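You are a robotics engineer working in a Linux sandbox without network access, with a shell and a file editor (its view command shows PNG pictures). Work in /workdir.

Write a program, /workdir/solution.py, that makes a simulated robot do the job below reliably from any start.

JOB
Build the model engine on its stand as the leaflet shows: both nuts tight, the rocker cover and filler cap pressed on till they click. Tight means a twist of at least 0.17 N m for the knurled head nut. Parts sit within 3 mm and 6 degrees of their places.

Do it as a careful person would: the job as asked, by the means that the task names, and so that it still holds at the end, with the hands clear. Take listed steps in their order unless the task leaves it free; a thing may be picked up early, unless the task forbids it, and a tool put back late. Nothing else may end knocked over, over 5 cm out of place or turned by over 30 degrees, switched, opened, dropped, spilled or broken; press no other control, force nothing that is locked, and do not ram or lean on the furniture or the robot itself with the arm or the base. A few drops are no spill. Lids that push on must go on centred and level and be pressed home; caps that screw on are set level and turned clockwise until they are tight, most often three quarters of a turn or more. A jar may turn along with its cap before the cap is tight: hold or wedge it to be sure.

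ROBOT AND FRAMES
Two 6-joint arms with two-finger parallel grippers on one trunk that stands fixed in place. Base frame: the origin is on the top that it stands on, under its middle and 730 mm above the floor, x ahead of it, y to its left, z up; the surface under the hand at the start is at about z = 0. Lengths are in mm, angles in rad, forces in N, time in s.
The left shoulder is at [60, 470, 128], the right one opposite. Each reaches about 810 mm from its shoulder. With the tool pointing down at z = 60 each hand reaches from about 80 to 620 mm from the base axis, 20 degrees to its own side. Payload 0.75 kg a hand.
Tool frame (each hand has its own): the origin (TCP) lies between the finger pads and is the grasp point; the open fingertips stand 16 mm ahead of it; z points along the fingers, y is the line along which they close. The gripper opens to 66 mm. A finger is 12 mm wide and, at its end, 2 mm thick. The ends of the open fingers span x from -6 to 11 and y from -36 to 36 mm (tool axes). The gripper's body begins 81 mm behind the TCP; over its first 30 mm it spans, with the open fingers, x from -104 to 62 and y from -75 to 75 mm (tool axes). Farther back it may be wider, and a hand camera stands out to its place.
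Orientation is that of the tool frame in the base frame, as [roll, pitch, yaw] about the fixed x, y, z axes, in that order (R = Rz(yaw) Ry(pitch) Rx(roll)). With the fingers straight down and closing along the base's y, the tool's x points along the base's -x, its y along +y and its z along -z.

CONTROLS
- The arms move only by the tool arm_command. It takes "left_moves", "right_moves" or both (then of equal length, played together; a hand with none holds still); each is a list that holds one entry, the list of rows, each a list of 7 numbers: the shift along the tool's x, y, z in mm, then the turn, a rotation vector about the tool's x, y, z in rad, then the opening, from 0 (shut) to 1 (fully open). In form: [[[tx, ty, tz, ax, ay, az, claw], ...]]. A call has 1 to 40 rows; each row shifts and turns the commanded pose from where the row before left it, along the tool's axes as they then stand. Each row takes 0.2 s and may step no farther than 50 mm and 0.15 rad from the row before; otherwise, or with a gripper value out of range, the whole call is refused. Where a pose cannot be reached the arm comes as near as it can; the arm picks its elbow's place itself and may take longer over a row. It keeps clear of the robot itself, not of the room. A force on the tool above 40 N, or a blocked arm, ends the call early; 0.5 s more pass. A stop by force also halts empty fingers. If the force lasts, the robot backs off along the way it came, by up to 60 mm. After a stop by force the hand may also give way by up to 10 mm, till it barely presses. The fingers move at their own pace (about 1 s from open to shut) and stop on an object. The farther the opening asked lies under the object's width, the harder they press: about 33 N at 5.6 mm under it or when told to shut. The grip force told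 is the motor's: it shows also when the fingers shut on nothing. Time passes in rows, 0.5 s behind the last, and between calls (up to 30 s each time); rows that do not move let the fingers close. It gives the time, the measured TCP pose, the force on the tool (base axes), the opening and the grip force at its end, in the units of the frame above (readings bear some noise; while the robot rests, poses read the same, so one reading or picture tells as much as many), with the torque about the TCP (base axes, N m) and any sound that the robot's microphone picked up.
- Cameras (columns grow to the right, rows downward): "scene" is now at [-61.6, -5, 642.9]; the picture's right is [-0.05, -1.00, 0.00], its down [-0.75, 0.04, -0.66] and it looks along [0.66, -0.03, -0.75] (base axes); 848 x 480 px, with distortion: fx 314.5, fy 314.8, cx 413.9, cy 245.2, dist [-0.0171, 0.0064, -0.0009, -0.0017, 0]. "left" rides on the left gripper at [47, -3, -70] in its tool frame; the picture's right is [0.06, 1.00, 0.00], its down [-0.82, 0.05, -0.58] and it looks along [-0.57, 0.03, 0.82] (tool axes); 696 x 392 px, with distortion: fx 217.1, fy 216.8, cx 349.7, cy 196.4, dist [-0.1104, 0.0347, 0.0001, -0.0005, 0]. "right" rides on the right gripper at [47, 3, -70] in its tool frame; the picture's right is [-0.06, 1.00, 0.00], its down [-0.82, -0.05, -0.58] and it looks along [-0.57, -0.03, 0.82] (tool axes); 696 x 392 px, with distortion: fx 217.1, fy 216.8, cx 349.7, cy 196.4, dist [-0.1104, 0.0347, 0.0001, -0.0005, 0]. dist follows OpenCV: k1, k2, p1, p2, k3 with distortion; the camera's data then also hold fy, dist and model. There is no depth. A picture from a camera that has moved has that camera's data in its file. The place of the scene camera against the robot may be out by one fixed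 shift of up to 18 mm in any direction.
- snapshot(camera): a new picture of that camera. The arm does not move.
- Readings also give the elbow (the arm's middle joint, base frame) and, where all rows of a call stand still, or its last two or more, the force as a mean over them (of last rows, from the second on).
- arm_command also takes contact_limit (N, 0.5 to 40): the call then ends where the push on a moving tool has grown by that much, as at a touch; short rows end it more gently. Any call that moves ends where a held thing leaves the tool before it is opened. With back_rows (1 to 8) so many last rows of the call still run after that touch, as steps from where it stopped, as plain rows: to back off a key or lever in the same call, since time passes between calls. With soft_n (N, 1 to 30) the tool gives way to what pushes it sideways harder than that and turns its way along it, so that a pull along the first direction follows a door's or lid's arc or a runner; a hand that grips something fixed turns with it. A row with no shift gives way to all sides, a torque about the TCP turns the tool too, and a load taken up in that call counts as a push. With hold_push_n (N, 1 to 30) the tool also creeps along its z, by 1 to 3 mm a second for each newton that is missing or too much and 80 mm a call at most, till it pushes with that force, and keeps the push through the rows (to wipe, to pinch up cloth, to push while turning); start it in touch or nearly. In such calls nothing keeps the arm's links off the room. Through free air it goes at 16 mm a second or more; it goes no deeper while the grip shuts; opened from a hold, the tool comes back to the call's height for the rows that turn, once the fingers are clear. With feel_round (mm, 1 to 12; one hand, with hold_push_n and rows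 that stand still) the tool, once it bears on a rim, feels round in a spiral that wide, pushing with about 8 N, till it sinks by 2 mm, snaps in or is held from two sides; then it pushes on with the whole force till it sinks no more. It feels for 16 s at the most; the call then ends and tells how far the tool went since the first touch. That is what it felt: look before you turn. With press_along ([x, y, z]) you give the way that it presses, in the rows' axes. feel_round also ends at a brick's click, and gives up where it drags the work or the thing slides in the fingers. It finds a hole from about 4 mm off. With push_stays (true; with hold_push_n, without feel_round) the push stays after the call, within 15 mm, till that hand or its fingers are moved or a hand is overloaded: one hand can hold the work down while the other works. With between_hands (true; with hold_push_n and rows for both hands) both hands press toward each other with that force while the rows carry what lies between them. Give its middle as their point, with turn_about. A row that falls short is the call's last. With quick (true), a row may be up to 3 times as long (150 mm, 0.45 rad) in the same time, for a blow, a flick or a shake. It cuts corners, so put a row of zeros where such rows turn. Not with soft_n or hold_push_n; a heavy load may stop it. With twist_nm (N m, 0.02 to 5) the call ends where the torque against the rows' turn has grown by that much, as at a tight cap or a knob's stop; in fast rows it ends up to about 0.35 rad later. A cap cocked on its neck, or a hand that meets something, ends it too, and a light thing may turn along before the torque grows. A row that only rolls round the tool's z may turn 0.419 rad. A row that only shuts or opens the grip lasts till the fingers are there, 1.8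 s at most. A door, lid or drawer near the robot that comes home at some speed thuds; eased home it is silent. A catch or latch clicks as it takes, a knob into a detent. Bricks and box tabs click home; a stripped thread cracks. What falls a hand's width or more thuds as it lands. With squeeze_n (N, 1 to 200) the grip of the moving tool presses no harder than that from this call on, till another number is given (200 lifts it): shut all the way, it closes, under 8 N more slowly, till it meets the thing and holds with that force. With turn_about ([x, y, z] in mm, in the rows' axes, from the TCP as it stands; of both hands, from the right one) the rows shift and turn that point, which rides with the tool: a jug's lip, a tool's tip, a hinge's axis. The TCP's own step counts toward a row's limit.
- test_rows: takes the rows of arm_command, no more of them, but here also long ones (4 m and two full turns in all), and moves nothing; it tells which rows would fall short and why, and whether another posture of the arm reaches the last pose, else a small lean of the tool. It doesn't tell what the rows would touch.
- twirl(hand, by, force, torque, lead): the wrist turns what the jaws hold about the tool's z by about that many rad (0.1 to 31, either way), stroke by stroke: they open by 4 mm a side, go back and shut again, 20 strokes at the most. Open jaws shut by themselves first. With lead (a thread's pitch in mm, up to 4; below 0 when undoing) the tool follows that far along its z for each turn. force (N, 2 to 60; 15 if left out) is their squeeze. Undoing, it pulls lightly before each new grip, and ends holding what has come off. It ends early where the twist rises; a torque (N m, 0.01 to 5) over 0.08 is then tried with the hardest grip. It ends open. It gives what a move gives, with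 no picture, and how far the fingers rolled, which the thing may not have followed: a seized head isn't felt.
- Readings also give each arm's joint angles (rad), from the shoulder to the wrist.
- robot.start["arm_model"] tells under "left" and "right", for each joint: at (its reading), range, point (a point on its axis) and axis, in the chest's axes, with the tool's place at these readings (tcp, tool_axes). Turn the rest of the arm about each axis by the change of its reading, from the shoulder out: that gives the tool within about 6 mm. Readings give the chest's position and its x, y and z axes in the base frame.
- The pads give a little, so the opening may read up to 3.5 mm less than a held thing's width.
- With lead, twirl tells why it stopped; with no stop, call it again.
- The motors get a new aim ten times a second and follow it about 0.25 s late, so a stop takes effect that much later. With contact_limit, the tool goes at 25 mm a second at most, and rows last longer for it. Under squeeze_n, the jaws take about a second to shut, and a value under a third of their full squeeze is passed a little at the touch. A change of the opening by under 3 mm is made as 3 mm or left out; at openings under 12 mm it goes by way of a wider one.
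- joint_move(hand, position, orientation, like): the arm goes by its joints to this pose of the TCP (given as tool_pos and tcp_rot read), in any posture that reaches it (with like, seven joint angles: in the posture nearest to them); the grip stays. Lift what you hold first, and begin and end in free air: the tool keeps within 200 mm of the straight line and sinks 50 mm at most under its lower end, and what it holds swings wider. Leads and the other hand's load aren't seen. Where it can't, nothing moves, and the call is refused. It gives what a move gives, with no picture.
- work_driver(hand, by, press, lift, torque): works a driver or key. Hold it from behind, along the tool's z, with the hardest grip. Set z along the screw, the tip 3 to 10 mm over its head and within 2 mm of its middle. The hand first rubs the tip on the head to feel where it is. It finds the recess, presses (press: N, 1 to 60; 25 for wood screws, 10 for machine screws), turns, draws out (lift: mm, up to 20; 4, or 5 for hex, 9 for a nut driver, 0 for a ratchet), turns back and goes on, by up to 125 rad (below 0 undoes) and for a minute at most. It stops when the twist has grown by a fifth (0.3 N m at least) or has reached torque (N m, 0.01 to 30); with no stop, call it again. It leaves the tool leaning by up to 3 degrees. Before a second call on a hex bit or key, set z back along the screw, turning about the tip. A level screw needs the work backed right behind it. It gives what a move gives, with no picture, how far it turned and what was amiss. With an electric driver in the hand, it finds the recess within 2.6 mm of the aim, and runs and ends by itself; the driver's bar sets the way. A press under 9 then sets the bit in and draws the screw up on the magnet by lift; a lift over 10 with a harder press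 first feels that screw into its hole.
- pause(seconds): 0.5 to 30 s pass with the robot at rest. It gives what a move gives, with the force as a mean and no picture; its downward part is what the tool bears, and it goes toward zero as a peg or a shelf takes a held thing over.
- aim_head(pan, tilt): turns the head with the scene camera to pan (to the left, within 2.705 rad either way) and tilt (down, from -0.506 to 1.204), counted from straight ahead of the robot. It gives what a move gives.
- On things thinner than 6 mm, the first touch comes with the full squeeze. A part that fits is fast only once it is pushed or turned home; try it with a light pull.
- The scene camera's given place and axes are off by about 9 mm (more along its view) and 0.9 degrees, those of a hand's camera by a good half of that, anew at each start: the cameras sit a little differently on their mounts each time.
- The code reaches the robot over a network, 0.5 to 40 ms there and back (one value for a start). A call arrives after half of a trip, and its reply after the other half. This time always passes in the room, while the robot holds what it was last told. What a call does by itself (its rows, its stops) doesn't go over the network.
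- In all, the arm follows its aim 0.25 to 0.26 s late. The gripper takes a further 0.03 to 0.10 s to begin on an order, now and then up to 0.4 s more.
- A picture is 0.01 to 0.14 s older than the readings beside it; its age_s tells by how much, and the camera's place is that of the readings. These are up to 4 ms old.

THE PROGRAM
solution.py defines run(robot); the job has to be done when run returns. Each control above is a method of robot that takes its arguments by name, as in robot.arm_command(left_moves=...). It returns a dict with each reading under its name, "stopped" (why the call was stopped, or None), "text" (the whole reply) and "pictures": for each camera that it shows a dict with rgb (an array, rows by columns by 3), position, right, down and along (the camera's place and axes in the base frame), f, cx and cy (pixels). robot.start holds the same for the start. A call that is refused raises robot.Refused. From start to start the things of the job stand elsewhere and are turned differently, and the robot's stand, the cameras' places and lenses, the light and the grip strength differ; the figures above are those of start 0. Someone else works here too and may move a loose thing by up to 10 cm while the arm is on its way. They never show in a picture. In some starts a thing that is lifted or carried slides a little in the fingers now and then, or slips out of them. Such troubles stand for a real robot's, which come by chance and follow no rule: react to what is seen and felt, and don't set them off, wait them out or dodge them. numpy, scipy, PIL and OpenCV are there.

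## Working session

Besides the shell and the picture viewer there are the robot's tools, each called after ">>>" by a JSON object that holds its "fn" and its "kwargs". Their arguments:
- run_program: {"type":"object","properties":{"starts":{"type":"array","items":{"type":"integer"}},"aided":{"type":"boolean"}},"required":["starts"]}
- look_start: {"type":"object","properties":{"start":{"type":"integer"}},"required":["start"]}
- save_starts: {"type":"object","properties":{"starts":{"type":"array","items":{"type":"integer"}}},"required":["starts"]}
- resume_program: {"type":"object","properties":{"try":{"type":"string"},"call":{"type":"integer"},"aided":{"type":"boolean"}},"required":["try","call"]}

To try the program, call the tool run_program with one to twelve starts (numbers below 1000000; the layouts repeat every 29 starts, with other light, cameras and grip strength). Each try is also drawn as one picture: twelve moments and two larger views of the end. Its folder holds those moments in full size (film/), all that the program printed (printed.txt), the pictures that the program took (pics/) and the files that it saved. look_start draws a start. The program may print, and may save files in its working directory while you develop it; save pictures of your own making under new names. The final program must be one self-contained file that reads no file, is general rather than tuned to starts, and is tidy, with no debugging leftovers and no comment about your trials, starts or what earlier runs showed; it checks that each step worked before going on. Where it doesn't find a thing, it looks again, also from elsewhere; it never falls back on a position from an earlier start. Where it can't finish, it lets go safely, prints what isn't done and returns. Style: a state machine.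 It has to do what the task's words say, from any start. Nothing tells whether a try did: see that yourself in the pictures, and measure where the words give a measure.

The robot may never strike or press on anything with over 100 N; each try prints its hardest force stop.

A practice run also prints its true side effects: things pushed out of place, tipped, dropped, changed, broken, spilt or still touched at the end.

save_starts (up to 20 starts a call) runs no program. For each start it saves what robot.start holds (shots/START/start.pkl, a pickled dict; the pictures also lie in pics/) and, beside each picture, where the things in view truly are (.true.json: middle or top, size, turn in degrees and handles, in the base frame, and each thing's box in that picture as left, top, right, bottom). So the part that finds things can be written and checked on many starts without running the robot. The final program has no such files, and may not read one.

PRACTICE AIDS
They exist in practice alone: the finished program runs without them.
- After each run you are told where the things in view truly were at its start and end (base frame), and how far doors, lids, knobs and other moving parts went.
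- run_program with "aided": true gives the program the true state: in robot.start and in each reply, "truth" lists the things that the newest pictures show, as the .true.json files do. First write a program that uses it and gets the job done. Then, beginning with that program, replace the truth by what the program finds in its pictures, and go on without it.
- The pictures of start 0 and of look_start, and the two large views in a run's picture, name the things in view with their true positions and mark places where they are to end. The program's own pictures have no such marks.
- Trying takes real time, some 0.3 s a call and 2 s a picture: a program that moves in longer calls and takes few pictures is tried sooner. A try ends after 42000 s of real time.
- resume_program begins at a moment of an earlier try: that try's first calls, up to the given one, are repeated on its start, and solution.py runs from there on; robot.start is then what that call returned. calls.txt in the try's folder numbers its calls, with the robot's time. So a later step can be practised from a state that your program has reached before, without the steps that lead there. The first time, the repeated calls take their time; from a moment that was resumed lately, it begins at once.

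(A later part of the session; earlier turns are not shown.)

```bash
cd /workdir && cat src/i_finding.py src/k_scout.py
```

```text
from h_world import *
# ----------------------------------------------------------------------------
# Finding the board and the parts without knowing where they are
# ----------------------------------------------------------------------------

BOARD_GRID = lattice(np.arange(-150, 151, 10), np.arange(-370, 371, 10), [BOARD_TOP])
CELL = 2.0
CELLS = lattice(np.arange(-280, 261, CELL), np.arange(-490, 491, CELL), [14]).reshape(-1, 491, 3)
LEVEL, LYING, LOOSE = spread((20, 20, 0.4), (0.2, 0.2, 8)), spread((1.5, 20, 20), (12, 2, 0.1)), spread((20, 20, 3), 8)


def find_board(view):
    """The board is the grey rectangle that has the green table all round it."""
    picture, board = view.picture, view.world.board
    into = inverse(view.camera.world)
    xs, ys = np.arange(60, 680, 4), np.arange(-600, 560, 4)
    colour = sample(picture.rgb, picture.project(apply(into, lattice(xs, ys, [BOARD_TOP]))).reshape(len(xs), -1, 2))
    green = colour @ np.float32([-0.5, 1, -0.5]) / (colour.sum(2) + 20)
    green = np.clip(green, *np.percentile(green, (25, 75)))
    best = []
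    for turn in np.arange(-12, 13) * DEG:
        cells = apply(spin(-turn), lattice(np.arange(-220, 221, 4), np.arange(-420, 421, 4), [0]))
        outside = (np.abs(cells[:, :2]) - BOARD_HALF).max(1).reshape(111, -1)
        pattern = np.sign(outside) * (np.abs(outside) < 22)
        pattern -= np.abs(pattern) * pattern.sum() / np.abs(pattern).sum()
        _, score, _, (j, i) = cv2.minMaxLoc(cv2.matchTemplate(green.astype('f4'), pattern.astype('f4'), cv2.TM_CCORR))
        best.append((score, turn, xs[i] + 220, ys[j] + 420))
    _, turn, x, y = max(best)
    board.put(GROUND, pose((x, y, 0)) @ spin(turn), spread((14, 14, 0.1), (0.01, 0.01, 1.5)))
    board.found = view.track(board)
    return board.found


def find_leaflet(view):
    """The leaflet stands somewhere behind the board."""
    leaflet = view.world.leaflet

    def put_at(aside):
        leaflet.put(view.world.board, pose((178, aside, 0)), spread((14, 22, 1), (0.1, 1, 2)))
        return view.match(leaflet).share

    put_at(max(range(-200, 201, 50), key=put_at))
    view.track(leaflet)


def enter(view, part, seen, sigma):
    """Puts a part into the belief at the pose where a picture shows it."""
    belief = view.world.belief
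    part.put(GROUND, seen, sigma)
    part.mounted = False
    relative, slope = part.seen_from(view.camera)
    fit = view.fits[part] = Fit(view.picture, part.shape, relative, slope @ belief.cover @ slope.T, relative,
                                view.others(part), (4, 3, 2, 1.5))
    part.found = bool(fit.share > 0.3)
    if part.found:
        belief.update(slope, fit.weight, fit.pull)
    return part.found


@dataclass
class Sighting:
    merit: float
    kind: Kind
    world: np.ndarray
    sigma: np.ndarray
    odds: float
    span: float = 0.0   # how many pixels of edge it explains

    @property
    def middle(self):
        return apply(self.world, self.kind.height / 2 * Z)

    def rests_like(self, other):
        return self.kind is other.kind and self.world[:3, 2] @ other.world[:3, 2] >= 0.85


class Finder:
    """Explains the sharp edges in a picture that belong to nothing known as missing parts."""

    def __init__(self, view):
        self.view, self.world, self.picture, self.eye = view, view.world, view.picture, view.camera.world
        world, picture, board = self.world, self.picture, self.world.board.world
        self.into, self.others = inverse(self.eye), view.others(None)
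        grid = apply(self.into @ board, BOARD_GRID)
        grid = grid[picture.shows(grid)]
        if len(grid) > 300:
            world.whites[view.camera] = np.median(sample(picture.rgb, picture.project(grid)[None])[0], 0) + 1
        self.white = world.whites.get(view.camera, np.full(3, 100.0))
        self.scale = picture.focal[0] / (1.15 * self.eye[2, 3])
        self.known = picture.blocked.copy()
        pieces = [apply(board, corners) for corners in FIXTURES.pieces()] + ROBOT.pieces()
        pieces += [apply(board, lattice((x - 3, x + 3), (y - 3, y + 3), (0, BOARD_TOP)))
                   for x, y in BOARD_HALF * lattice((-1, 1), (-1, 1))]
        for corners in pieces:
            picture.paint(self.known, apply(self.into, corners), round(2.4 + 2 * self.scale))
        for part in world.present():
            self.explain(part)
        self.cells = apply(board, CELLS)
        seen = apply(self.into, self.cells)
        behind = inverse(world.leaflet.world)
        self.pixels = picture.project(seen)
        self.shown = picture.shows(seen) & (length(seen) < 1.7 * self.eye[2, 3] + 20)
        self.shown[self.shown] = ~LEAFLET.shape.hides(apply(behind, self.cells[self.shown]),
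                                                      apply(behind, self.eye[:3, 3]), 2 + 3 / self.scale)

    def explain(self, part):
        for corners in part.shape.pieces():
            self.picture.paint(self.known, apply(self.into @ part.world, corners), round(2.4 + 3 * self.scale))

    def bare(self):
        """The cells of the table that this picture shows."""
        return self.shown & (sample(self.known, self.pixels, cv2.INTER_NEAREST) == 0)

    def spots(self, size):
        """Places round which unexplained edges run in all directions, the clearest first."""
        gx, gy = self.picture.slope(1)
        xx, xy, yy = ((a * b).sum(2) for a, b in ((gx, gx), (gx, gy), (gy, gy)))
        sharp = np.sqrt(xx + yy) + 1e-6
        weight = np.clip(sharp - max(0.15, 3 * np.median(sharp)), 0, 1) / sharp ** 2 * (self.known == 0)
        xx, xy, yy = (cv2.GaussianBlur(sample(weight * t, self.pixels) * self.bare(), (0, 0), 0.45 * size / CELL)
                      for t in (xx, xy, yy))
        odd, spots = (xx + yy - np.hypot(xx - yy, 2 * xy)) * np.sqrt(self.scale), []
        peaks = odd * (odd == cv2.dilate(odd, np.ones((7, 7))))
        while len(spots) < 40 and peaks.max() > 0.06:
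            column, row = cv2.minMaxLoc(peaks)[3]
            spots.append((float(peaks.max()), self.cells[row, column]))
            cv2.circle(peaks, (column, row), round(size / CELL), 0, -1)
        return spots

    def on_level(self, pixel, height):
        """Where the ray through a pixel meets a level plane."""
        ray = self.eye[:3, :3] @ self.picture.rays(pixel)[0]
        return self.eye[:3, 3] + ray * (height - self.eye[2, 3]) / min(ray[2], -0.01)

    def attitudes(self, kind, place):
        """The ways in which a part may rest near a place: axes, how firmly they are known, and how likely."""
        headings = [0] if kind.ways == ROUND else np.arange(0, 360 / kind.ways, 7.5) * DEG
        ways = [(rot(heading * Z), LEVEL, 1.0) for heading in headings]
        out, beyond = self.world.edge_near(place)
        if kind.ways == ROUND:
            for heading in np.arange(0, 360, 20) * DEG:
                toppled = np.cos(heading) > 0.7 and beyond > 0
                ways += [(rot((bearing(out) + heading) * Z) @ rot(90 * DEG * Y), LYING, 0.98 if toppled else 0.88)]
            ways += [(rot(np.pi * Y), LEVEL, 0.9)]
        if abs(beyond) < kind.size + 8 and kind.height < 20 and kind.name != 'gasket':
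            tilts = (12, 26, 40, 54) if kind.ways == ROUND else (8, 18)
            ways += [(rot(tilt * DEG * cross(Z, out)) @ rot((bearing(out) + heading) * Z), LOOSE, 0.93)
                     for tilt in tilts for heading in headings]
        return ways

    def rested(self, kind, axes, pixel):
        """The pose with these axes that rests on the board or the table, with its middle at a pixel."""
        bulk = (kind.shape.corners - kind.height / 2 * Z) @ axes.T
        height, slanted = BOARD_TOP / 2 - bulk[:, 2].min(), 0.03 < abs(axes[2, 2]) < 0.998
        for _ in range(2):
            under = self.world.floor_at(self.on_level(pixel, height) + bulk * (1 if slanted else 0.5))
            height = (under - bulk[:, 2]).max() + {'gasket': RISERS, 'stand': FEET}.get(kind.name, 0)
        return pose(self.on_level(pixel, height), axes) @ pose(-kind.height / 2 * Z)

    def tint_match(self, kind, relative):
        """How well the colours at a pose are those of a kind, from 0 to 1."""
        paints = kind.shape_at(self.eye @ relative).paints
        points = apply(relative, paints[:, :3])
        shown = ((unit(points) * (paints[:, 3:6] @ relative[:3, :3].T)).sum(1) < -0.25) & self.picture.shows(points)
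        if not shown.any():
            return 0.7
        colour = sample(self.picture.rgb, self.picture.project(points[shown])[None])[0] / self.white + 0.01
        chroma, tint = colour / colour.sum(1)[:, None] - 1 / 3, paints[shown, 6:]
        alike = np.exp(-(length(unit(chroma) - unit(tint)) / 0.5) ** 2)
        alike *= np.clip(length(chroma) / (0.35 * length(tint) + 1e-9), 0, 1)
        alike = np.where(tint.any(1), alike, np.exp(-(length(chroma) / 0.08) ** 2))
        return np.maximum(alike, 0.7 * ((colour * self.white).min(1) > 200)).mean()

    def rib_match(self, kind, ribs, relative):
        """Tells the ends of a lying part apart: 1 where the shade changes more at its ribs than at the other end."""
        if ribs is None:
            return 1.0
        facing = 6.5 * apply(spin(bearing(inverse(relative)[:3, 3])), ring(18)[np.arange(-2, 3)])
        low, high = (sample(self.picture.rgb, self.picture.project(apply(relative, facing + zs[:, None, None] * Z)))
                     for zs in np.r_[ribs, kind.height - ribs] + [[-0.8], [0.8]])
        here, there = np.abs(high - low).reshape(2, -1).mean(1) + 2
        return min(1.0, here / (1.6 * there))

    def judge(self, guess, turning=10):
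        """Draws a guessed sighting onto the picture, turning it by about so many degrees at most, and rates it."""
        kind, start = guess.kind, self.into @ guess.world
        shape = kind.shape_at(guess.world)
        doubt = np.diag(np.minimum(np.hypot(guess.sigma, spread(2, 0.7)), spread(5, turning)) ** 2)
        fit = Fit(self.picture, shape, start, doubt, start, self.others, (4, 3, 3, 2, 1.5))
        if not fit.share:
            return replace(guess, merit=0.0, span=0.0)
        whole = fit.count / fit.outline.facing
        looks = self.tint_match(kind, fit.relative) * self.rib_match(kind, shape.ribs, fit.relative)
        turn = rotvec(start[:3, :3].T @ fit.relative[:3, :3]) * (guess.sigma[3:] > 3 * DEG)
        middle = self.picture.project(apply(fit.relative, kind.height / 2 * Z))
        gaps = np.minimum(length(np.diff(fit.outline.pixels, axis=0)), 2.5 * fit.outline.scale[1:])
        return replace(guess, merit=fit.share * guess.odds * np.sqrt(looks * whole), span=gaps @ fit.hits[1:],
                       world=self.rested(kind, guess.world[:3, :3] @ rot(turn), middle))

    def sight(self, kinds, place):
        """The best explanations of what shows at a place."""
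        trials, sightings = [], []
        pixel = self.picture.project(apply(self.into, place))
        scale = self.picture.focal[0] / length(place - self.eye[:3, 3])
        for kind in kinds:
            radius = (0.8 * max(kind.size, kind.height / 2) + 8) * scale
            step = max(2.0, 2 * scale, radius / 14)
            shifts = lattice(*[np.arange(-radius, radius + 1, step)] * 2)
            shifts = shifts[length(shifts) <= 1.05 * radius]
            for axes, sigma, odds in self.attitudes(kind, place):
                outline = Outline(self.picture, kind.shape_at(axes), self.into @ self.rested(kind, axes, pixel), ())
                if len(outline.points) >= 30:
                    pick = np.unique(np.linspace(0, len(outline.points) - 1, 50).astype(int))
                    scores = outline.scores(outline.pixels[pick] + shifts[:, None], pick, round(step / 2))
                    guess = self.rested(kind, axes, pixel + shifts[scores.argmax()])
                    tint = 0.2 + 0.8 * np.sqrt(self.tint_match(kind, self.into @ guess))
                    trials.append(Sighting(scores.max() * odds * tint, kind, guess, sigma, odds))
        trials = best_first(trials)
        for kind in kinds:
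            sightings += [self.judge(trial) for trial in [trial for trial in trials if trial.kind is kind][:6]
                          if trial.merit > max(0.6 * trials[0].merit, 0.15)]
        return sightings

    def sight_near(self, kinds, place):
        """The best explanations first, sought once more round the best one where that lies off the place."""
        sightings = self.sight(kinds, place)
        if sightings and length(((middle := ranked(sightings)[0].middle) - place)[:2]) > 7:
            sightings += self.sight(kinds, middle)
        return ranked(sightings)


def best_first(sightings):
    return sorted(sightings, key=lambda sighting: -sighting.merit)


def ranked(sightings):
    """The best first, where those that explain less of the picture than others count for less."""
    most = max([sighting.span for sighting in sightings], default=0) + 1e-6
    return best_first(replace(sighting, merit=sighting.merit * np.sqrt(sighting.span / most)) for sighting in sightings)


def distinct(sightings):
    """Leaves out those that say the same as an earlier one."""
    return [sighting for i, sighting in enumerate(sightings) if not any(
        sighting.rests_like(other) and length(sighting.middle - other.middle) < 2 for other in sightings[:i])]
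from j_plan import *
# ----------------------------------------------------------------------------
# Looking about: the survey, the arms' calibration, and the search for parts
# ----------------------------------------------------------------------------


@dataclass(eq=False)
class Lead:
    """Something unexplained, and from where it was seen."""
    strength: float
    place: np.ndarray
    eye: np.ndarray

    def as_top_of(self, kind):
        """Where a tall part's middle is, if its top was all that showed."""
        ray = self.eye - self.place
        return self.place + ray / ray[2] * (BOARD_TOP + kind.height - self.place[2]) - kind.height / 2 * Z


class Scout:
    def __init__(self, world):
        self.world, self.leads, self.blanks, self.doubtful = world, [], [], {}
        self.unseen = np.ones(CELLS.shape[:2], np.float32)

    def missing(self, large=False):
        parts = [part for part in [self.world.stand] + self.world.parts if not part.found]
        return list(dict.fromkeys(part.kind for part in parts if not large or part.kind.ways != ROUND))

    def sought(self):
        return list(dict.fromkeys(self.missing() + [part.kind for part in self.doubtful]))

    def vacancy(self, sighting):
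        """The part that a sighting may be: a missing one, or else one that was seen far less clearly."""
        parts = [part for part in [self.world.stand] + self.world.parts if not part.found]
        parts += [part for part in sorted(self.doubtful, key=self.doubtful.get)
                  if self.doubtful[part] < sighting.merit - 0.1]
        return next((part for part in parts if part.kind is sighting.kind), None)

    def adopt(self, view, sighting):
        world, part, sigma = self.world, self.vacancy(sighting), sighting.sigma
        self.doubtful.pop(part, None)
        overlooked = length(sighting.middle - part.middle) < 5 and sighting.world[:3, 2] @ part.world[:3, 2] > 0.85
        part.need = max(part.need - 0.07, 0.26) if overlooked else Part.need
        if np.ptp(world.floor_at(apply(sighting.world, 1.2 * part.kind.shape.corners))):
            sigma = np.hypot(sigma, spread(3 if part.kind.ways == ROUND else 1.5, (1.2, 1.2, 0)))
        if enter(view, part, sighting.world, sigma):
            if sighting.merit < 0.5:
                self.doubtful[part] = sighting.merit
            into = inverse(part.world)
            self.leads = [lead for lead in self.leads if not part.kind.shape.hides(
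                apply(into, [lead.place + 15 * unit(lead.place - lead.eye)]), apply(into, lead.eye), 6)[0]]
        return part

    def survey(self, pan):
        """Finds the board, the leaflet and the large parts with the scene camera."""
        world = self.world
        world.robot.aim_head(pan=pan, tilt=1.0)
        data = world.robot.snapshot(camera='scene')['pictures']['scene']
        world.scene.put(GROUND, camera_pose(data), spread((11, 10, 13), 0.85))
        view = View(world, world.scene, data)
        if not (view.track(world.board) if world.board.found else find_board(view)):
            return
        find_leaflet(view)
        for part in world.present():
            if part.kind.ways != ROUND:
                view.track(part)
        self.find_large(view)

    def find_large(self, view):
        for kind in sorted(self.missing(True), key=lambda kind: -kind.size):
            finder, sightings = Finder(view), []
            for _, place in finder.spots(np.clip(0.7 * kind.size, 28, 50))[:14]:
                sightings += finder.sight([kind], place)
                if any(sighting.merit > 0.75 for sighting in sightings):
                    break
            best = max(sightings, key=lambda sighting: sighting.merit, default=None)
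            if best and best.merit > 0.42:
                self.adopt(view, best)

    def calibrate(self, arm):
        """Learns an arm's errors by looking at known parts in several postures; tells in how many it saw them."""
        world, shoulder, seen = self.world, arm.linkage.shoulder, 0
        near = min((part for part in world.present() if part.name in ('stand', 'block', 'head')),
                   key=lambda part: length(part.middle - shoulder))
        for part, turn, lean, height in ((near, -70, 0, 150), (near, 60, 0, 135), (world.stand, 100, 25, 190),
                                         (world.stand, 0, 20, 190), (world.stand, -100, 25, 190)):
            out = unit((part.middle - shoulder) * (1, 1, 0))
            axes = rot(bearing(out) * Z) @ rot(-lean * DEG * Y) @ rot(turn * DEG * Z) @ DOWN
            place = part.middle * (1, 1, 0) + height * (Z - 0.7 * np.tan(lean * DEG) * out)
            fly(world, arm, lifted(arm, pose(place, axes)))
            seen += any(fit.good for fit in world.look(arm, (part, SHIFTED)).fits.values())
            if not turn:
                world.check_mount(arm, world.robot.snapshot(camera=arm.side)['pictures'][arm.side])
        return seen

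    def note(self, finder):
        """Keeps what a picture leaves unexplained, and what it shows to be bare."""
        self.unseen *= 1 - finder.bare() * (0.6 if finder.view.camera is self.world.scene else 0.9)
        for strength, place in finder.spots(20):
            if all(length(place - old) > 18 for old in self.blanks + [lead.place for lead in self.leads]):
                self.leads.append(Lead(strength, place, finder.eye[:3, 3]))

    def notice_absent(self, view):
        """Takes a loose part as missing where a picture should show it well and does not."""
        absent = [part for part, fit in view.fits.items() if part in self.world.present() and not part.mounted
                  and fit.count > 100 and fit.share < 0.2]
        for part in absent:
            part.found = False
        return bool(absent)

    def overview(self):
        park(self.world)
        view = self.world.look(None, (self.world.board, None))
        self.notice_absent(view)
        self.find_large(view)
        self.note(Finder(view))

    def search(self, most):
        """Inspects so many places at most, till no part is missing, and all clear leads while one is in doubt."""
        self.leads, self.blanks, self.doubtful, overviews = [], [], {}, 0
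        self.unseen[:] = 1
        for _ in range(most + 1 + most // 5):
            if not self.missing() and not (self.doubtful and self.clear_leads()):
                break
            if len(self.blanks) >= 5 * overviews:
                self.overview()
                overviews += 1
            else:
                self.inspect(self.next_lead())

    def clear_leads(self):
        return [lead for lead in self.leads if lead.strength > 0.2]

    def next_lead(self):
        """The clear lead nearest to where a part was lost; failing that, the place that has been seen least."""
        world = self.world
        lost = next((part.middle for part in world.parts if not part.found and part.local[:3, 3].any()), 3000 * Y)
        if clear := self.clear_leads():
            return min(clear, key=lambda lead: length((lead.place - lost)[:2]) - 300 * min(lead.strength, 0.35))
        cells = apply(world.board.world, CELLS)
        beyond = np.maximum((np.abs(CELLS[..., :2]) - BOARD_HALF).max(2), 0)
        chance = self.unseen * (Relief(world).clearance(cells) > 8) * np.exp(-(beyond / 70) ** 2)
        chance *= 1 + 4 * np.exp(-(length((cells - lost)[..., :2]) / 100) ** 2)
        chance = cv2.GaussianBlur(chance, (0, 0), 12 / CELL)
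        faint = max(self.leads, key=lambda lead: lead.strength, default=None)
        if faint and faint.strength > 0.25 * chance.max():
            return faint
        place = cells[np.unravel_index(chance.argmax(), chance.shape)]
        return Lead(0, place, place + Z)

    def inspect(self, lead):
        """Looks at a place, from several sides where in doubt, and adopts the missing part that is there."""
        world, place, finders, guesses, best = self.world, lead.place, [], [], None
        self.leads = [other for other in self.leads if length(other.place - place) > 10]
        self.unseen[length(apply(world.board.world, CELLS) - place) < 20] *= 0.3
        crowded = any(length(other.place - place) < 90 for other in self.clear_leads())
        tallest = max(kind.height for kind in self.sought())
        for least, margin in ((0.55, 0.12), (0.36, 0.06), (0.31, 0)):
            lowest = 55 if best and best.kind.height < 40 and not crowded else max(85, tallest + 25)
            view = visit(world, place, (world.board, None), lowest=lowest, unlike=[old.eye[:3, 3] for old in finders])
            if not view:
                break
            if self.notice_absent(view):
                self.leads.append(lead)
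                return self.overview()
            finder = Finder(view)
            finders.append(finder)
            spots = [spot for _, spot in finder.spots(20) if length(spot - place) < 35]
            spot = next((spot for spot in spots if length(spot - place) < 25), spots[0] if spots else place)
            guesses += distinct(finder.sight_near(self.sought(), spot))[:5]
            for kind in self.sought():
                if kind.height > 40 and all(guess.merit < 0.45 for guess in guesses):
                    guesses += [guess for guess in finder.sight([kind], lead.as_top_of(kind)) if guess.merit > 0.36]
            guesses = ranked([agreed(finders, guess) for guess in guesses]) if finders[1:] else best_first(guesses)
            if not guesses or (guesses[0].merit < 0.3 and not spots):
                break
            best = guesses[0]
            rivals = [guess.merit for guess in guesses
                      if length(guess.middle - best.middle) < 15 and not guess.rests_like(best)]
            print('   sight', [(g.kind.name, round(tilt_of(g.world) / DEG), round(float(g.merit), 2)) for g in guesses[:4]])  # DEBUG
            if best.merit >= max(least, max(rivals, default=0) + margin) and (best.sigma is LEVEL or finders[1:]):
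                if self.vacancy(best) and self.adopt(view, best).found:
                    return self.note(Finder(view))
            if best.merit > 0.36:
                place = np.r_[best.middle[:2], place[2]]
        self.blanks.append(lead.place)
        for finder in finders[:1]:
            self.note(finder)


def agreed(finders, guess):
    """A sighting as several pictures rate it together."""
    verdicts = [finder.judge(guess, 3) for finder in finders]
    return replace(verdicts[-1], merit=np.mean([verdict.merit for verdict in verdicts]),
                   span=sum(verdict.span for verdict in verdicts))
```

```bash
cd /workdir && cat src/j_plan.py
```

```text
from i_finding import *
# ----------------------------------------------------------------------------
# Room for the hand, and ways through the air
# ----------------------------------------------------------------------------

PARKED = {'left': pose((270, 380, 230), DOWN), 'right': pose((300, -400, 230), DOWN)}


class Relief:
    """The height of everything on the table, in cells of 1 mm, widened by several margins."""

    CORNER, CELLS = np.array([-100.0, -700.0]), (850, 1400)
    MARGINS = (1, 3, 7, 14)
    CLUTTER, MAST = lattice((250, 400), (-700, 700), [150]), 55 * ring(12) + 700 * Z

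    def __init__(self, world, *without, reserved=()):
        board = [lattice(*np.outer(BOARD_HALF, (-1, 1)), [BOARD_TOP]), self.CLUTTER] + FIXTURES.pieces()
        pieces = [apply(world.board.world, corners) for corners in board] + ROBOT.pieces() + [self.MAST, *reserved]
        pieces += [apply(part.world, corners) for part in {world.stand, world.leaflet, *world.present()} - {*without}
                   for corners in part.kind.shape.pieces() if not (part.mounted and part.name == 'gasket')]
        heights = np.zeros(self.CELLS, np.int16)
        for corners in sorted(pieces, key=lambda corners: corners[:, 2].max()):
            hull = cv2.convexHull((corners[:, 1::-1] - self.CORNER[::-1]).round().astype(np.int32))
            cv2.fillConvexPoly(heights, hull, round(corners[:, 2].max()))
        self.maps = [cv2.dilate(heights, cv2.getStructuringElement(cv2.MORPH_ELLIPSE, (2 * m + 1,) * 2))
                     for m in self.MARGINS]

    def cells(self, points):
        cells = np.clip((points[..., :2] - self.CORNER + 0.5).astype(int), 0, np.array(self.CELLS) - 1)
        return cells[..., 0], cells[..., 1]

    def room(self, points, shyness=1.0):
        """The widest margin that the points keep; shyness is the share of it that they need below them too."""
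        cells = self.cells(points)
        for margin, heights in zip(self.MARGINS[::-1], self.maps[::-1]):
            if (points[..., 2] - shyness * margin > heights[cells] - 0.6).all():
                return margin
        return 0

    def clearance(self, points):
        """How far points lie from the nearest thing that stands on the board or the table."""
        bare = self.maps[0] < BOARD_TOP + 3
        return cv2.distanceTransform(bare.astype(np.uint8), cv2.DIST_L2, 5)[self.cells(points)]


def awkwardness(arm, relief, tool, rise, points):
    """A cost for working at a pose and coming to it from above; infinite where that can't be done."""
    if tool[2, 2] > -0.6 or abs(tool[2, 1]) > 0.35:
        return np.inf
    strain = arm.strain(pose(rise * Z) @ tool)
    if strain > 1:
        return np.inf
    strain = max(strain, arm.strain(tool))
    room = relief.room(apply(tool, points) + 3 * Z, np.clip((TIP - points[:, 2] - 8) / 40, 0, 1))
    if strain > 1 or not room:
        return np.inf
    return 2 * strain ** 2 + 3 / room + 0.1 * abs(arm.tool.motors_for(tool)[5]) + 3 * abs(tool[2, 1])


def lifted(arm, tool, height=0):
    """The pose raised to a height, and drawn in towards the shoulder as far as it takes to reach it."""
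    tool = pose(max(height - tool[2, 3], 0) * Z) @ tool
    wrist = apply(tool, -arm.linkage.links[2] * Z) - arm.linkage.shoulder
    beyond = length(wrist[:2]) - np.sqrt(max((arm.WRIST_REACH - 0.5) ** 2 - wrist[2] ** 2, 0))
    return pose(-max(beyond, 0) * unit(wrist * (1, 1, 0))) @ tool


def leaned(arm, tool, point):
    """The pose leant outward about a point of the tool, as far as it takes to reach it with a little to spare."""
    pivot, wrist = apply(tool, [point, -arm.linkage.links[2] * Z])
    beyond = max(length(wrist - arm.linkage.shoulder) - arm.WRIST_REACH + 4, 0)
    lever = cross(wrist - pivot, unit(wrist - arm.linkage.shoulder))
    return pose(pivot, rot(-beyond * lever / (lever @ lever))) @ pose(-pivot) @ tool


def air_way(arm, relief, goal, points):
    """Motor angles that go up as far as needed, across and down to the goal."""
    here, best = arm.tool.world, None
    lowest = min(here[2, 3], goal[2, 3], 300)
    if length((goal - here)[:2, 3]) > 40:
        lowest = max(lowest, 80 - (points @ here[2, :3]).min())
    for height in np.arange(lowest, 330, 25):
        up, over = lifted(arm, here, height), lifted(arm, goal, height)
        shares = np.linspace(0, 1, 6)
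        rise = [arm.tool.motors_for(blend(here, up, s)) for s in shares]
        fall = [arm.tool.motors_for(blend(over, goal, s)) for s in shares]
        way = np.vstack([rise[:-1], np.linspace(rise[-1], fall[0], 50), fall[1:]])
        tools = np.array([arm.tool.world_at(q) for q in way])
        rooms = [relief.room(apply(tool, points)) for tool in tools[5:-5]]
        cost = np.mean(1 / (np.array(rooms) + 0.01)) + height / 5000
        if best is None or cost < best[0]:
            best = cost, way, tools
        if min(rooms) == relief.MARGINS[-1]:
            break
    _, way, tools = best
    steps = np.array([twist_of(inverse(a) @ b) for a, b in zip(tools, tools[1:])])
    rows = np.r_[0, np.cumsum(np.maximum(length(steps[:, :3]) / 40, length(steps[:, 3:]) / 0.13) + 1e-6)]
    ticks = np.arange(int(rows[-1]) + 3)
    ticks = np.cumsum(np.minimum(np.minimum(ticks + 1, ticks[::-1] + 0.4), 2.4))
    return np.array([np.interp(ticks / ticks[-1] * rows[-1], rows, q) for q in way.T]).T


def fly(world, arm, goal):
    """Takes a hand, with what it holds, through the air to a pose; nothing may pass between its fingers."""
    held = next((part for part in world.present() if part.parent is arm.tool), None)
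    width = round(max(arm.width, arm.opening))
    between = [finger_points(share * width, side, 3) for share, side in product((0.2, 0.6), (-1, 1))]
    points = np.vstack([hand_points(width), *between])
    if held:
        points = np.vstack([points, apply(held.local, held.kind.shape.filling(10))])
    arm.follow(air_way(arm, Relief(world, held), goal, points), 1)


def park(world, but=None):
    for arm in world.arms:
        if arm is not but and length((arm.tool.world - PARKED[arm.side])[:3, 3]) > 45:
            fly(world, arm, PARKED[arm.side])


def viewpoint(world, place, lowest=85, unlike=(), subject=None):
    """An arm and a pose from which its camera sees a place from close by, and not from where it was seen before."""
    options, relief = [], Relief(world)
    screens = [(part.kind.shape, inverse(part.world)) for part in world.present()
               if part is not subject and length(part.middle - place) < 160]
    around = place + 12 * ring(6)
    for arm in world.arms:
        for turn, lean, height in lattice((0, -50, 50, -100, 100, -140, 140), (0, 20, 35), lowest + np.r_[0, 30, 80]):
            axes = rot(bearing(place - arm.linkage.shoulder) * Z) @ rot(-lean * DEG * Y) @ rot(turn * DEG * Z) @ DOWN
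            tool = lifted(arm, pose(place + height * Z - axes @ (-0.15 * height, 0, height) * (1, 1, 0), axes))
            eye = (tool @ arm.camera.local)[:3, 3]
            cost = awkwardness(arm, relief, tool, 0, hand_points(WIDEST) + 15 * Z) + length(eye - place) / 50
            cost += lean / 60 + length((tool - arm.tool.world)[:3, 3]) / 700 + abs(turn) / 300
            cost += sum(3 * shape.hides(apply(into, around), apply(into, eye), 0).mean() for shape, into in screens)
            cost += sum(5 * max(0.7 - length(unit(eye - place) - unit(old - place)), 0) for old in unlike)
            options.append((cost, arm, tool))
    options.sort(key=lambda option: option[0])
    return next(((arm, tool) for cost, arm, tool in options if cost < np.inf and arm.may_go(tool)), (None, None))


def visit(world, place, *focus, **how):
    """Looks at a place with a hand's camera; gives nothing where none can get there."""
    arm, tool = viewpoint(world, place, **how)
    if arm:
        park(world, arm)
        arm.opening = WIDEST
        fly(world, arm, tool)
        return world.look(arm, *focus)


# ----------------------------------------------------------------------------
# Planning how to take a part and where to put it
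# ----------------------------------------------------------------------------


@dataclass(eq=False)
class Grasp:
    tool: np.ndarray    # the tool's pose in the part's frame
    cost: float
    shallow: bool       # so little stands out to hold that the fingertips have to bear on what lies round it


def grasps_of(kind, leans):
    """The hand leans about the line of closing; beyond 30 degrees it takes a part by the very tips."""
    grasps = []
    for lean, lowest in product(np.multiply(leans, DEG), {kind.lowest, max(kind.lowest, 0)}):
        depth = (kind.pinch - lowest - 5 * abs(np.sin(lean))) / np.cos(lean) if abs(lean) < 31 * DEG else 5.0
        tool = pose(kind.pinch * Z, DOWN @ rot(lean * Y)) @ pose((-2.5, 0, depth - TIP))
        seen_end_on = kind.height > 50 and 15 * DEG < lean < 45 * DEG
        cost = 3 * abs(lean) + 2 * seen_end_on + 3 * (lowest > kind.lowest)
        grasps.append(Grasp(tool, cost, kind.height < lowest + 8))
    return grasps


def opening_for(kind):
    return min(kind.width + (10 if kind.name == 'head' else 14), WIDEST)


@dataclass
class Move:
    """A part's way from one pose to another in one grip."""
    cost: float = np.inf
    part: Part = None
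    arm: Arm = None
    grasp: Grasp = None
    start: np.ndarray = None
    goal: np.ndarray = None
    mounts: bool = False


def cheapest(moves):
    return min([Move(), *moves], key=lambda move: move.cost)


class Planner:
    def __init__(self, world, part, seat=None):
        self.world, self.part, self.kind, self.seat = world, part, part.kind, seat
        self.relief = Relief(world, part)
        self.grasps = grasps_of(part.kind, (0, 10, -10, 20, -20, 30, -30) + (40, -40) * (part.kind.ways == 2))

    def easiest(self, arm, grasp, choices, opening, rise):
        """Of some poses of the part, each with a cost of its own, the easiest in a grasp."""
        best = np.inf, None
        for cost, place in choices:
            if cost + 0.25 < best[0]:
                cost += awkwardness(arm, self.relief, place @ grasp.tool, rise, hand_points(opening))
                if cost < best[0] and arm.may_go(place @ grasp.tool):
                    best = cost, place
        return best

    def takings(self, start, grasps):
        """The ways to pick the part up from a pose."""
        if self.kind.ways == ROUND and abs(start[2, 2]) < 0.99:
            start = start @ spin(bearing(start[2]))
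        choices = [(0, start @ turn) for turn in self.kind.alike]
        for arm, grasp in product(self.world.arms, grasps):
            cost, place = self.easiest(arm, grasp, choices, opening_for(self.kind), 40)
            if cost < np.inf:
                yield Move(cost, self.part, arm, grasp, place)

    @cached_property
    def mountings(self):
        kind = self.kind
        choices = [(0, self.seat @ pose(kind.rest * Z) @ turn) for turn in kind.alike]
        return {(arm, grasp): self.easiest(arm, grasp, choices, kind.width + 7, kind.depth - kind.rest + 13)
                for arm, grasp in product(self.world.arms, self.grasps)}

    def direct(self, start):
        moves = []
        for move in self.takings(start, self.grasps):
            cost, goal = self.mountings[move.arm, move.grasp]
            moves.append(replace(move, cost=move.cost + cost + move.grasp.cost, goal=goal, mounts=True))
        return cheapest(moves)

    def free_places(self, reserved):
        places, relief = apply(self.world.board.world, BOARD_GRID), Relief(self.world, self.part, reserved=reserved)
        to_edge = (BOARD_HALF - np.abs(BOARD_GRID[:, :2])).min(1)
        room, chosen = np.minimum(relief.clearance(places), to_edge + 10) - self.kind.size, []
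        while len(chosen) < 8 and room.max() > (28 if len(chosen) > 3 else 8):
            chosen.append(places[room.argmax()])
            room[length(places - chosen[-1]) < 75] = 0
        return chosen

    def resting(self, place, tilt):
        """The part's poses at a place, with a tilt, for all headings."""
        axes = rot(tilt * Y)
        tilted = pose(-(self.kind.shape.corners @ axes.T)[:, 2].min() * Z - axes[0, 2] * self.kind.pinch * X, axes)
        return [pose(place) @ spin(heading * DEG) @ tilted for heading in range(0, 360, 15)]

    def set_down(self, takings, choices):
        choices, best = sorted(choices, key=lambda choice: choice[0]), Move()
        for move in takings:
            if move.cost < best.cost:
                cost, goal = self.easiest(move.arm, move.grasp, choices, opening_for(self.kind), 40)
                if goal is not None:
                    cost += sum(4 * (1 + (end @ move.grasp.tool)[2, 2]) for end in (move.start, goal))
                    best = cheapest([best, replace(move, cost=move.cost + cost, goal=goal)])
        return best

    def detour(self, *reserved):
        """A move that stands the part up where it can be mounted from, or else lays it where it can be stood up."""
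        kind, places = self.kind, self.free_places(reserved)
        round_grasps = grasps_of(kind, np.arange(-180, 180, 7.5))
        takings = list(self.takings(self.part.world, round_grasps if kind.ways == ROUND else self.grasps))
        foot = length(kind.shape.corners[kind.shape.corners[:, 2] < 1, :2]).min()
        slack = min(0.35 * np.arctan2(foot, kind.height / 2), 15 * DEG)
        upright = []
        for place in places:
            onward = self.direct(pose(place) @ spin(bearing(self.seat[:3, 0]))).cost
            for share in (0, 0.5, -0.5, 1, -1) if kind.ways == ROUND else [0]:
                upright += [(onward + 1.5 * abs(share) + length(place - self.part.middle) / 600, goal)
                            for goal in self.resting(place, share * slack)]
        move = self.set_down(takings, upright)
        if move.cost < 9 or kind.ways != ROUND:
            return move
        halfway = grasps_of(kind, (45, -45))
        lying = [(2 * cheapest(self.takings(goal, halfway)).cost, goal) for place in places
                 for goal in self.resting(place, 90 * DEG)]
        laid = self.set_down(takings, lying + [(cost, goal @ spin(np.pi)) for cost, goal in lying])
        return cheapest([move, replace(laid, cost=laid.cost + 6)])

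    def next_move(self):
        if tilt_of(self.part.world) < 7 * DEG:
            move = self.direct(self.part.world)
            if move.cost < 6 or (move.arm and self.kind.has_holder):
                return move
            return cheapest([move, self.detour()])
        return self.detour()


FINGERTIP = np.array([2.5, WIDEST / 2 + 2, TIP])


def piston_push(world, mouth):
    """An arm, its axes and the fingertip with which it can go down a bore."""
    relief, options = Relief(world), []
    for arm, side, lean, heading in product(world.arms, (-1, 1), (0, 12, -12), range(0, 360, 15)):
        tip, axes = FINGERTIP * (1, side, 1), mouth[:3, :3] @ rot(heading * DEG * Z) @ DOWN @ rot(lean * DEG * Y)
        tool = pose(mouth[:3, 3] - axes @ tip, axes)
        travel = twist_of(inverse(arm.tool.world) @ tool)
        cost = awkwardness(arm, relief, pose(5 * Z) @ tool, 25, hand_points(WIDEST)) + abs(lean) / 10
        options.append((cost + length(travel[:3]) / 400 + length(travel[3:]) / 8, arm, axes, tip))
    cost, arm, axes, tip = min(options, key=lambda option: option[0])
    return arm if cost < np.inf else None, axes, tip


def over_nut(seat, roll):
    """The tool's pose for turning a nut, with the fingertips about as high as the valve gear."""
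    return seat @ pose((6 + TIP) * Z) @ spin(roll) @ pose(NIL, DOWN)


def outward(arm, seat):
    return bearing(seat[:3, 3] - arm.linkage.shoulder) - bearing(seat[:3, 0])


def turning_strain(arm, seat):
    return arm.strain(pose(10 * Z) @ over_nut(seat, outward(arm, seat)))


class StandPlanner:
    """Plans a small shift of the stand, where the large parts and the nuts could not be reached on it otherwise."""

    SHIFTS, TURNS = np.vstack([r * ring(24) for r in (20, 30, 42, 60, 80)]), (0, 12, -12, 24, -24, 36, -36)
    BULK, SUPPORTS = STAND.shape.filling(10), np.vstack([0.9 * STAND.shape.corners[:8:2], NIL])

    def __init__(self, world):
        self.world, self.start, self.needs = world, world.stand.world, []
        self.small = [part for part in world.present() if part.kind.ways == ROUND]
        self.relief = Relief(world, world.stand, *self.small)
        for part in world.present():
            if part.kind.host == 'stand' and part.kind.ways != ROUND:
                planner, over = Planner(world, part), pose(part.kind.seats[0]) @ pose((part.kind.depth + 15) * Z)
                self.needs.append([(move.arm, over @ turn @ move.grasp.tool) for turn in part.kind.alike
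                                   for move in planner.takings(part.world, planner.grasps)])

    def strain(self, place):
        nuts = [min(turning_strain(arm, place @ pose((x, 0, HEAD_TOP))) for arm in self.world.arms) for x in STUDS]
        return max(nuts + [min(arm.strain(place @ tool) for arm, tool in need) for need in self.needs if need])

    def stays_level(self, place):
        """Neither its feet nor its middle may come up to the board's edge, from either side."""
        before, after = (np.array([self.world.edge_near(point)[1] for point in apply(end, self.SUPPORTS)])
                         for end in (self.start, place))
        return (after * np.sign(before) > np.minimum(np.abs(before), (12, 12, 12, 12, 40)) - 1).all()

    def swept(self, place):
        return np.vstack([apply(blend(self.start, place, share), self.BULK) for share in (0.5, 1)])

    def in_the_way(self, place):
        swept = self.swept(place)[:, None, :2]
        return [part for part in self.small if length(part.middle - place[:3, 3]) < 200
                and length(swept - apply(part.world, part.kind.shape.corners)[:, :2]).min() < 9]

    def next_move(self, bearable):
        """The shift, or first the move of a small part that is in its way; none while the strain is bearable."""
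        world, now, choices = self.world, self.strain(self.start), []
        if now < bearable:
            return Move()
        for shift, turn in product(self.SHIFTS, self.TURNS):
            goal = pose(self.start[:3, 3] + shift, rot(turn * DEG * Z) @ self.start[:3, :3])
            room = self.stays_level(goal) and self.relief.room(self.swept(goal) + 6 * Z, 0)
            if room >= 7 and (after := self.strain(goal)) < min(now - 0.1, 0.9):
                choices.append((4 * after ** 2 + length(shift) / 40 + abs(turn) / 25 + 7 / room
                                + 3 * (len(self.in_the_way(goal)) + (length(shift) > 45) + (abs(turn) > 25)), goal))
        planner = Planner(world, world.stand)
        planner.relief = Relief(world)
        takings = list(planner.takings(self.start, planner.grasps))
        planner.relief = self.relief
        move = planner.set_down(takings, choices)
        if move.arm and (obstacles := self.in_the_way(move.goal)):
            return Planner(world, obstacles[0], move.goal @ pose(STUD_TOP * Z)).detour(self.swept(move.goal))
        return move
```

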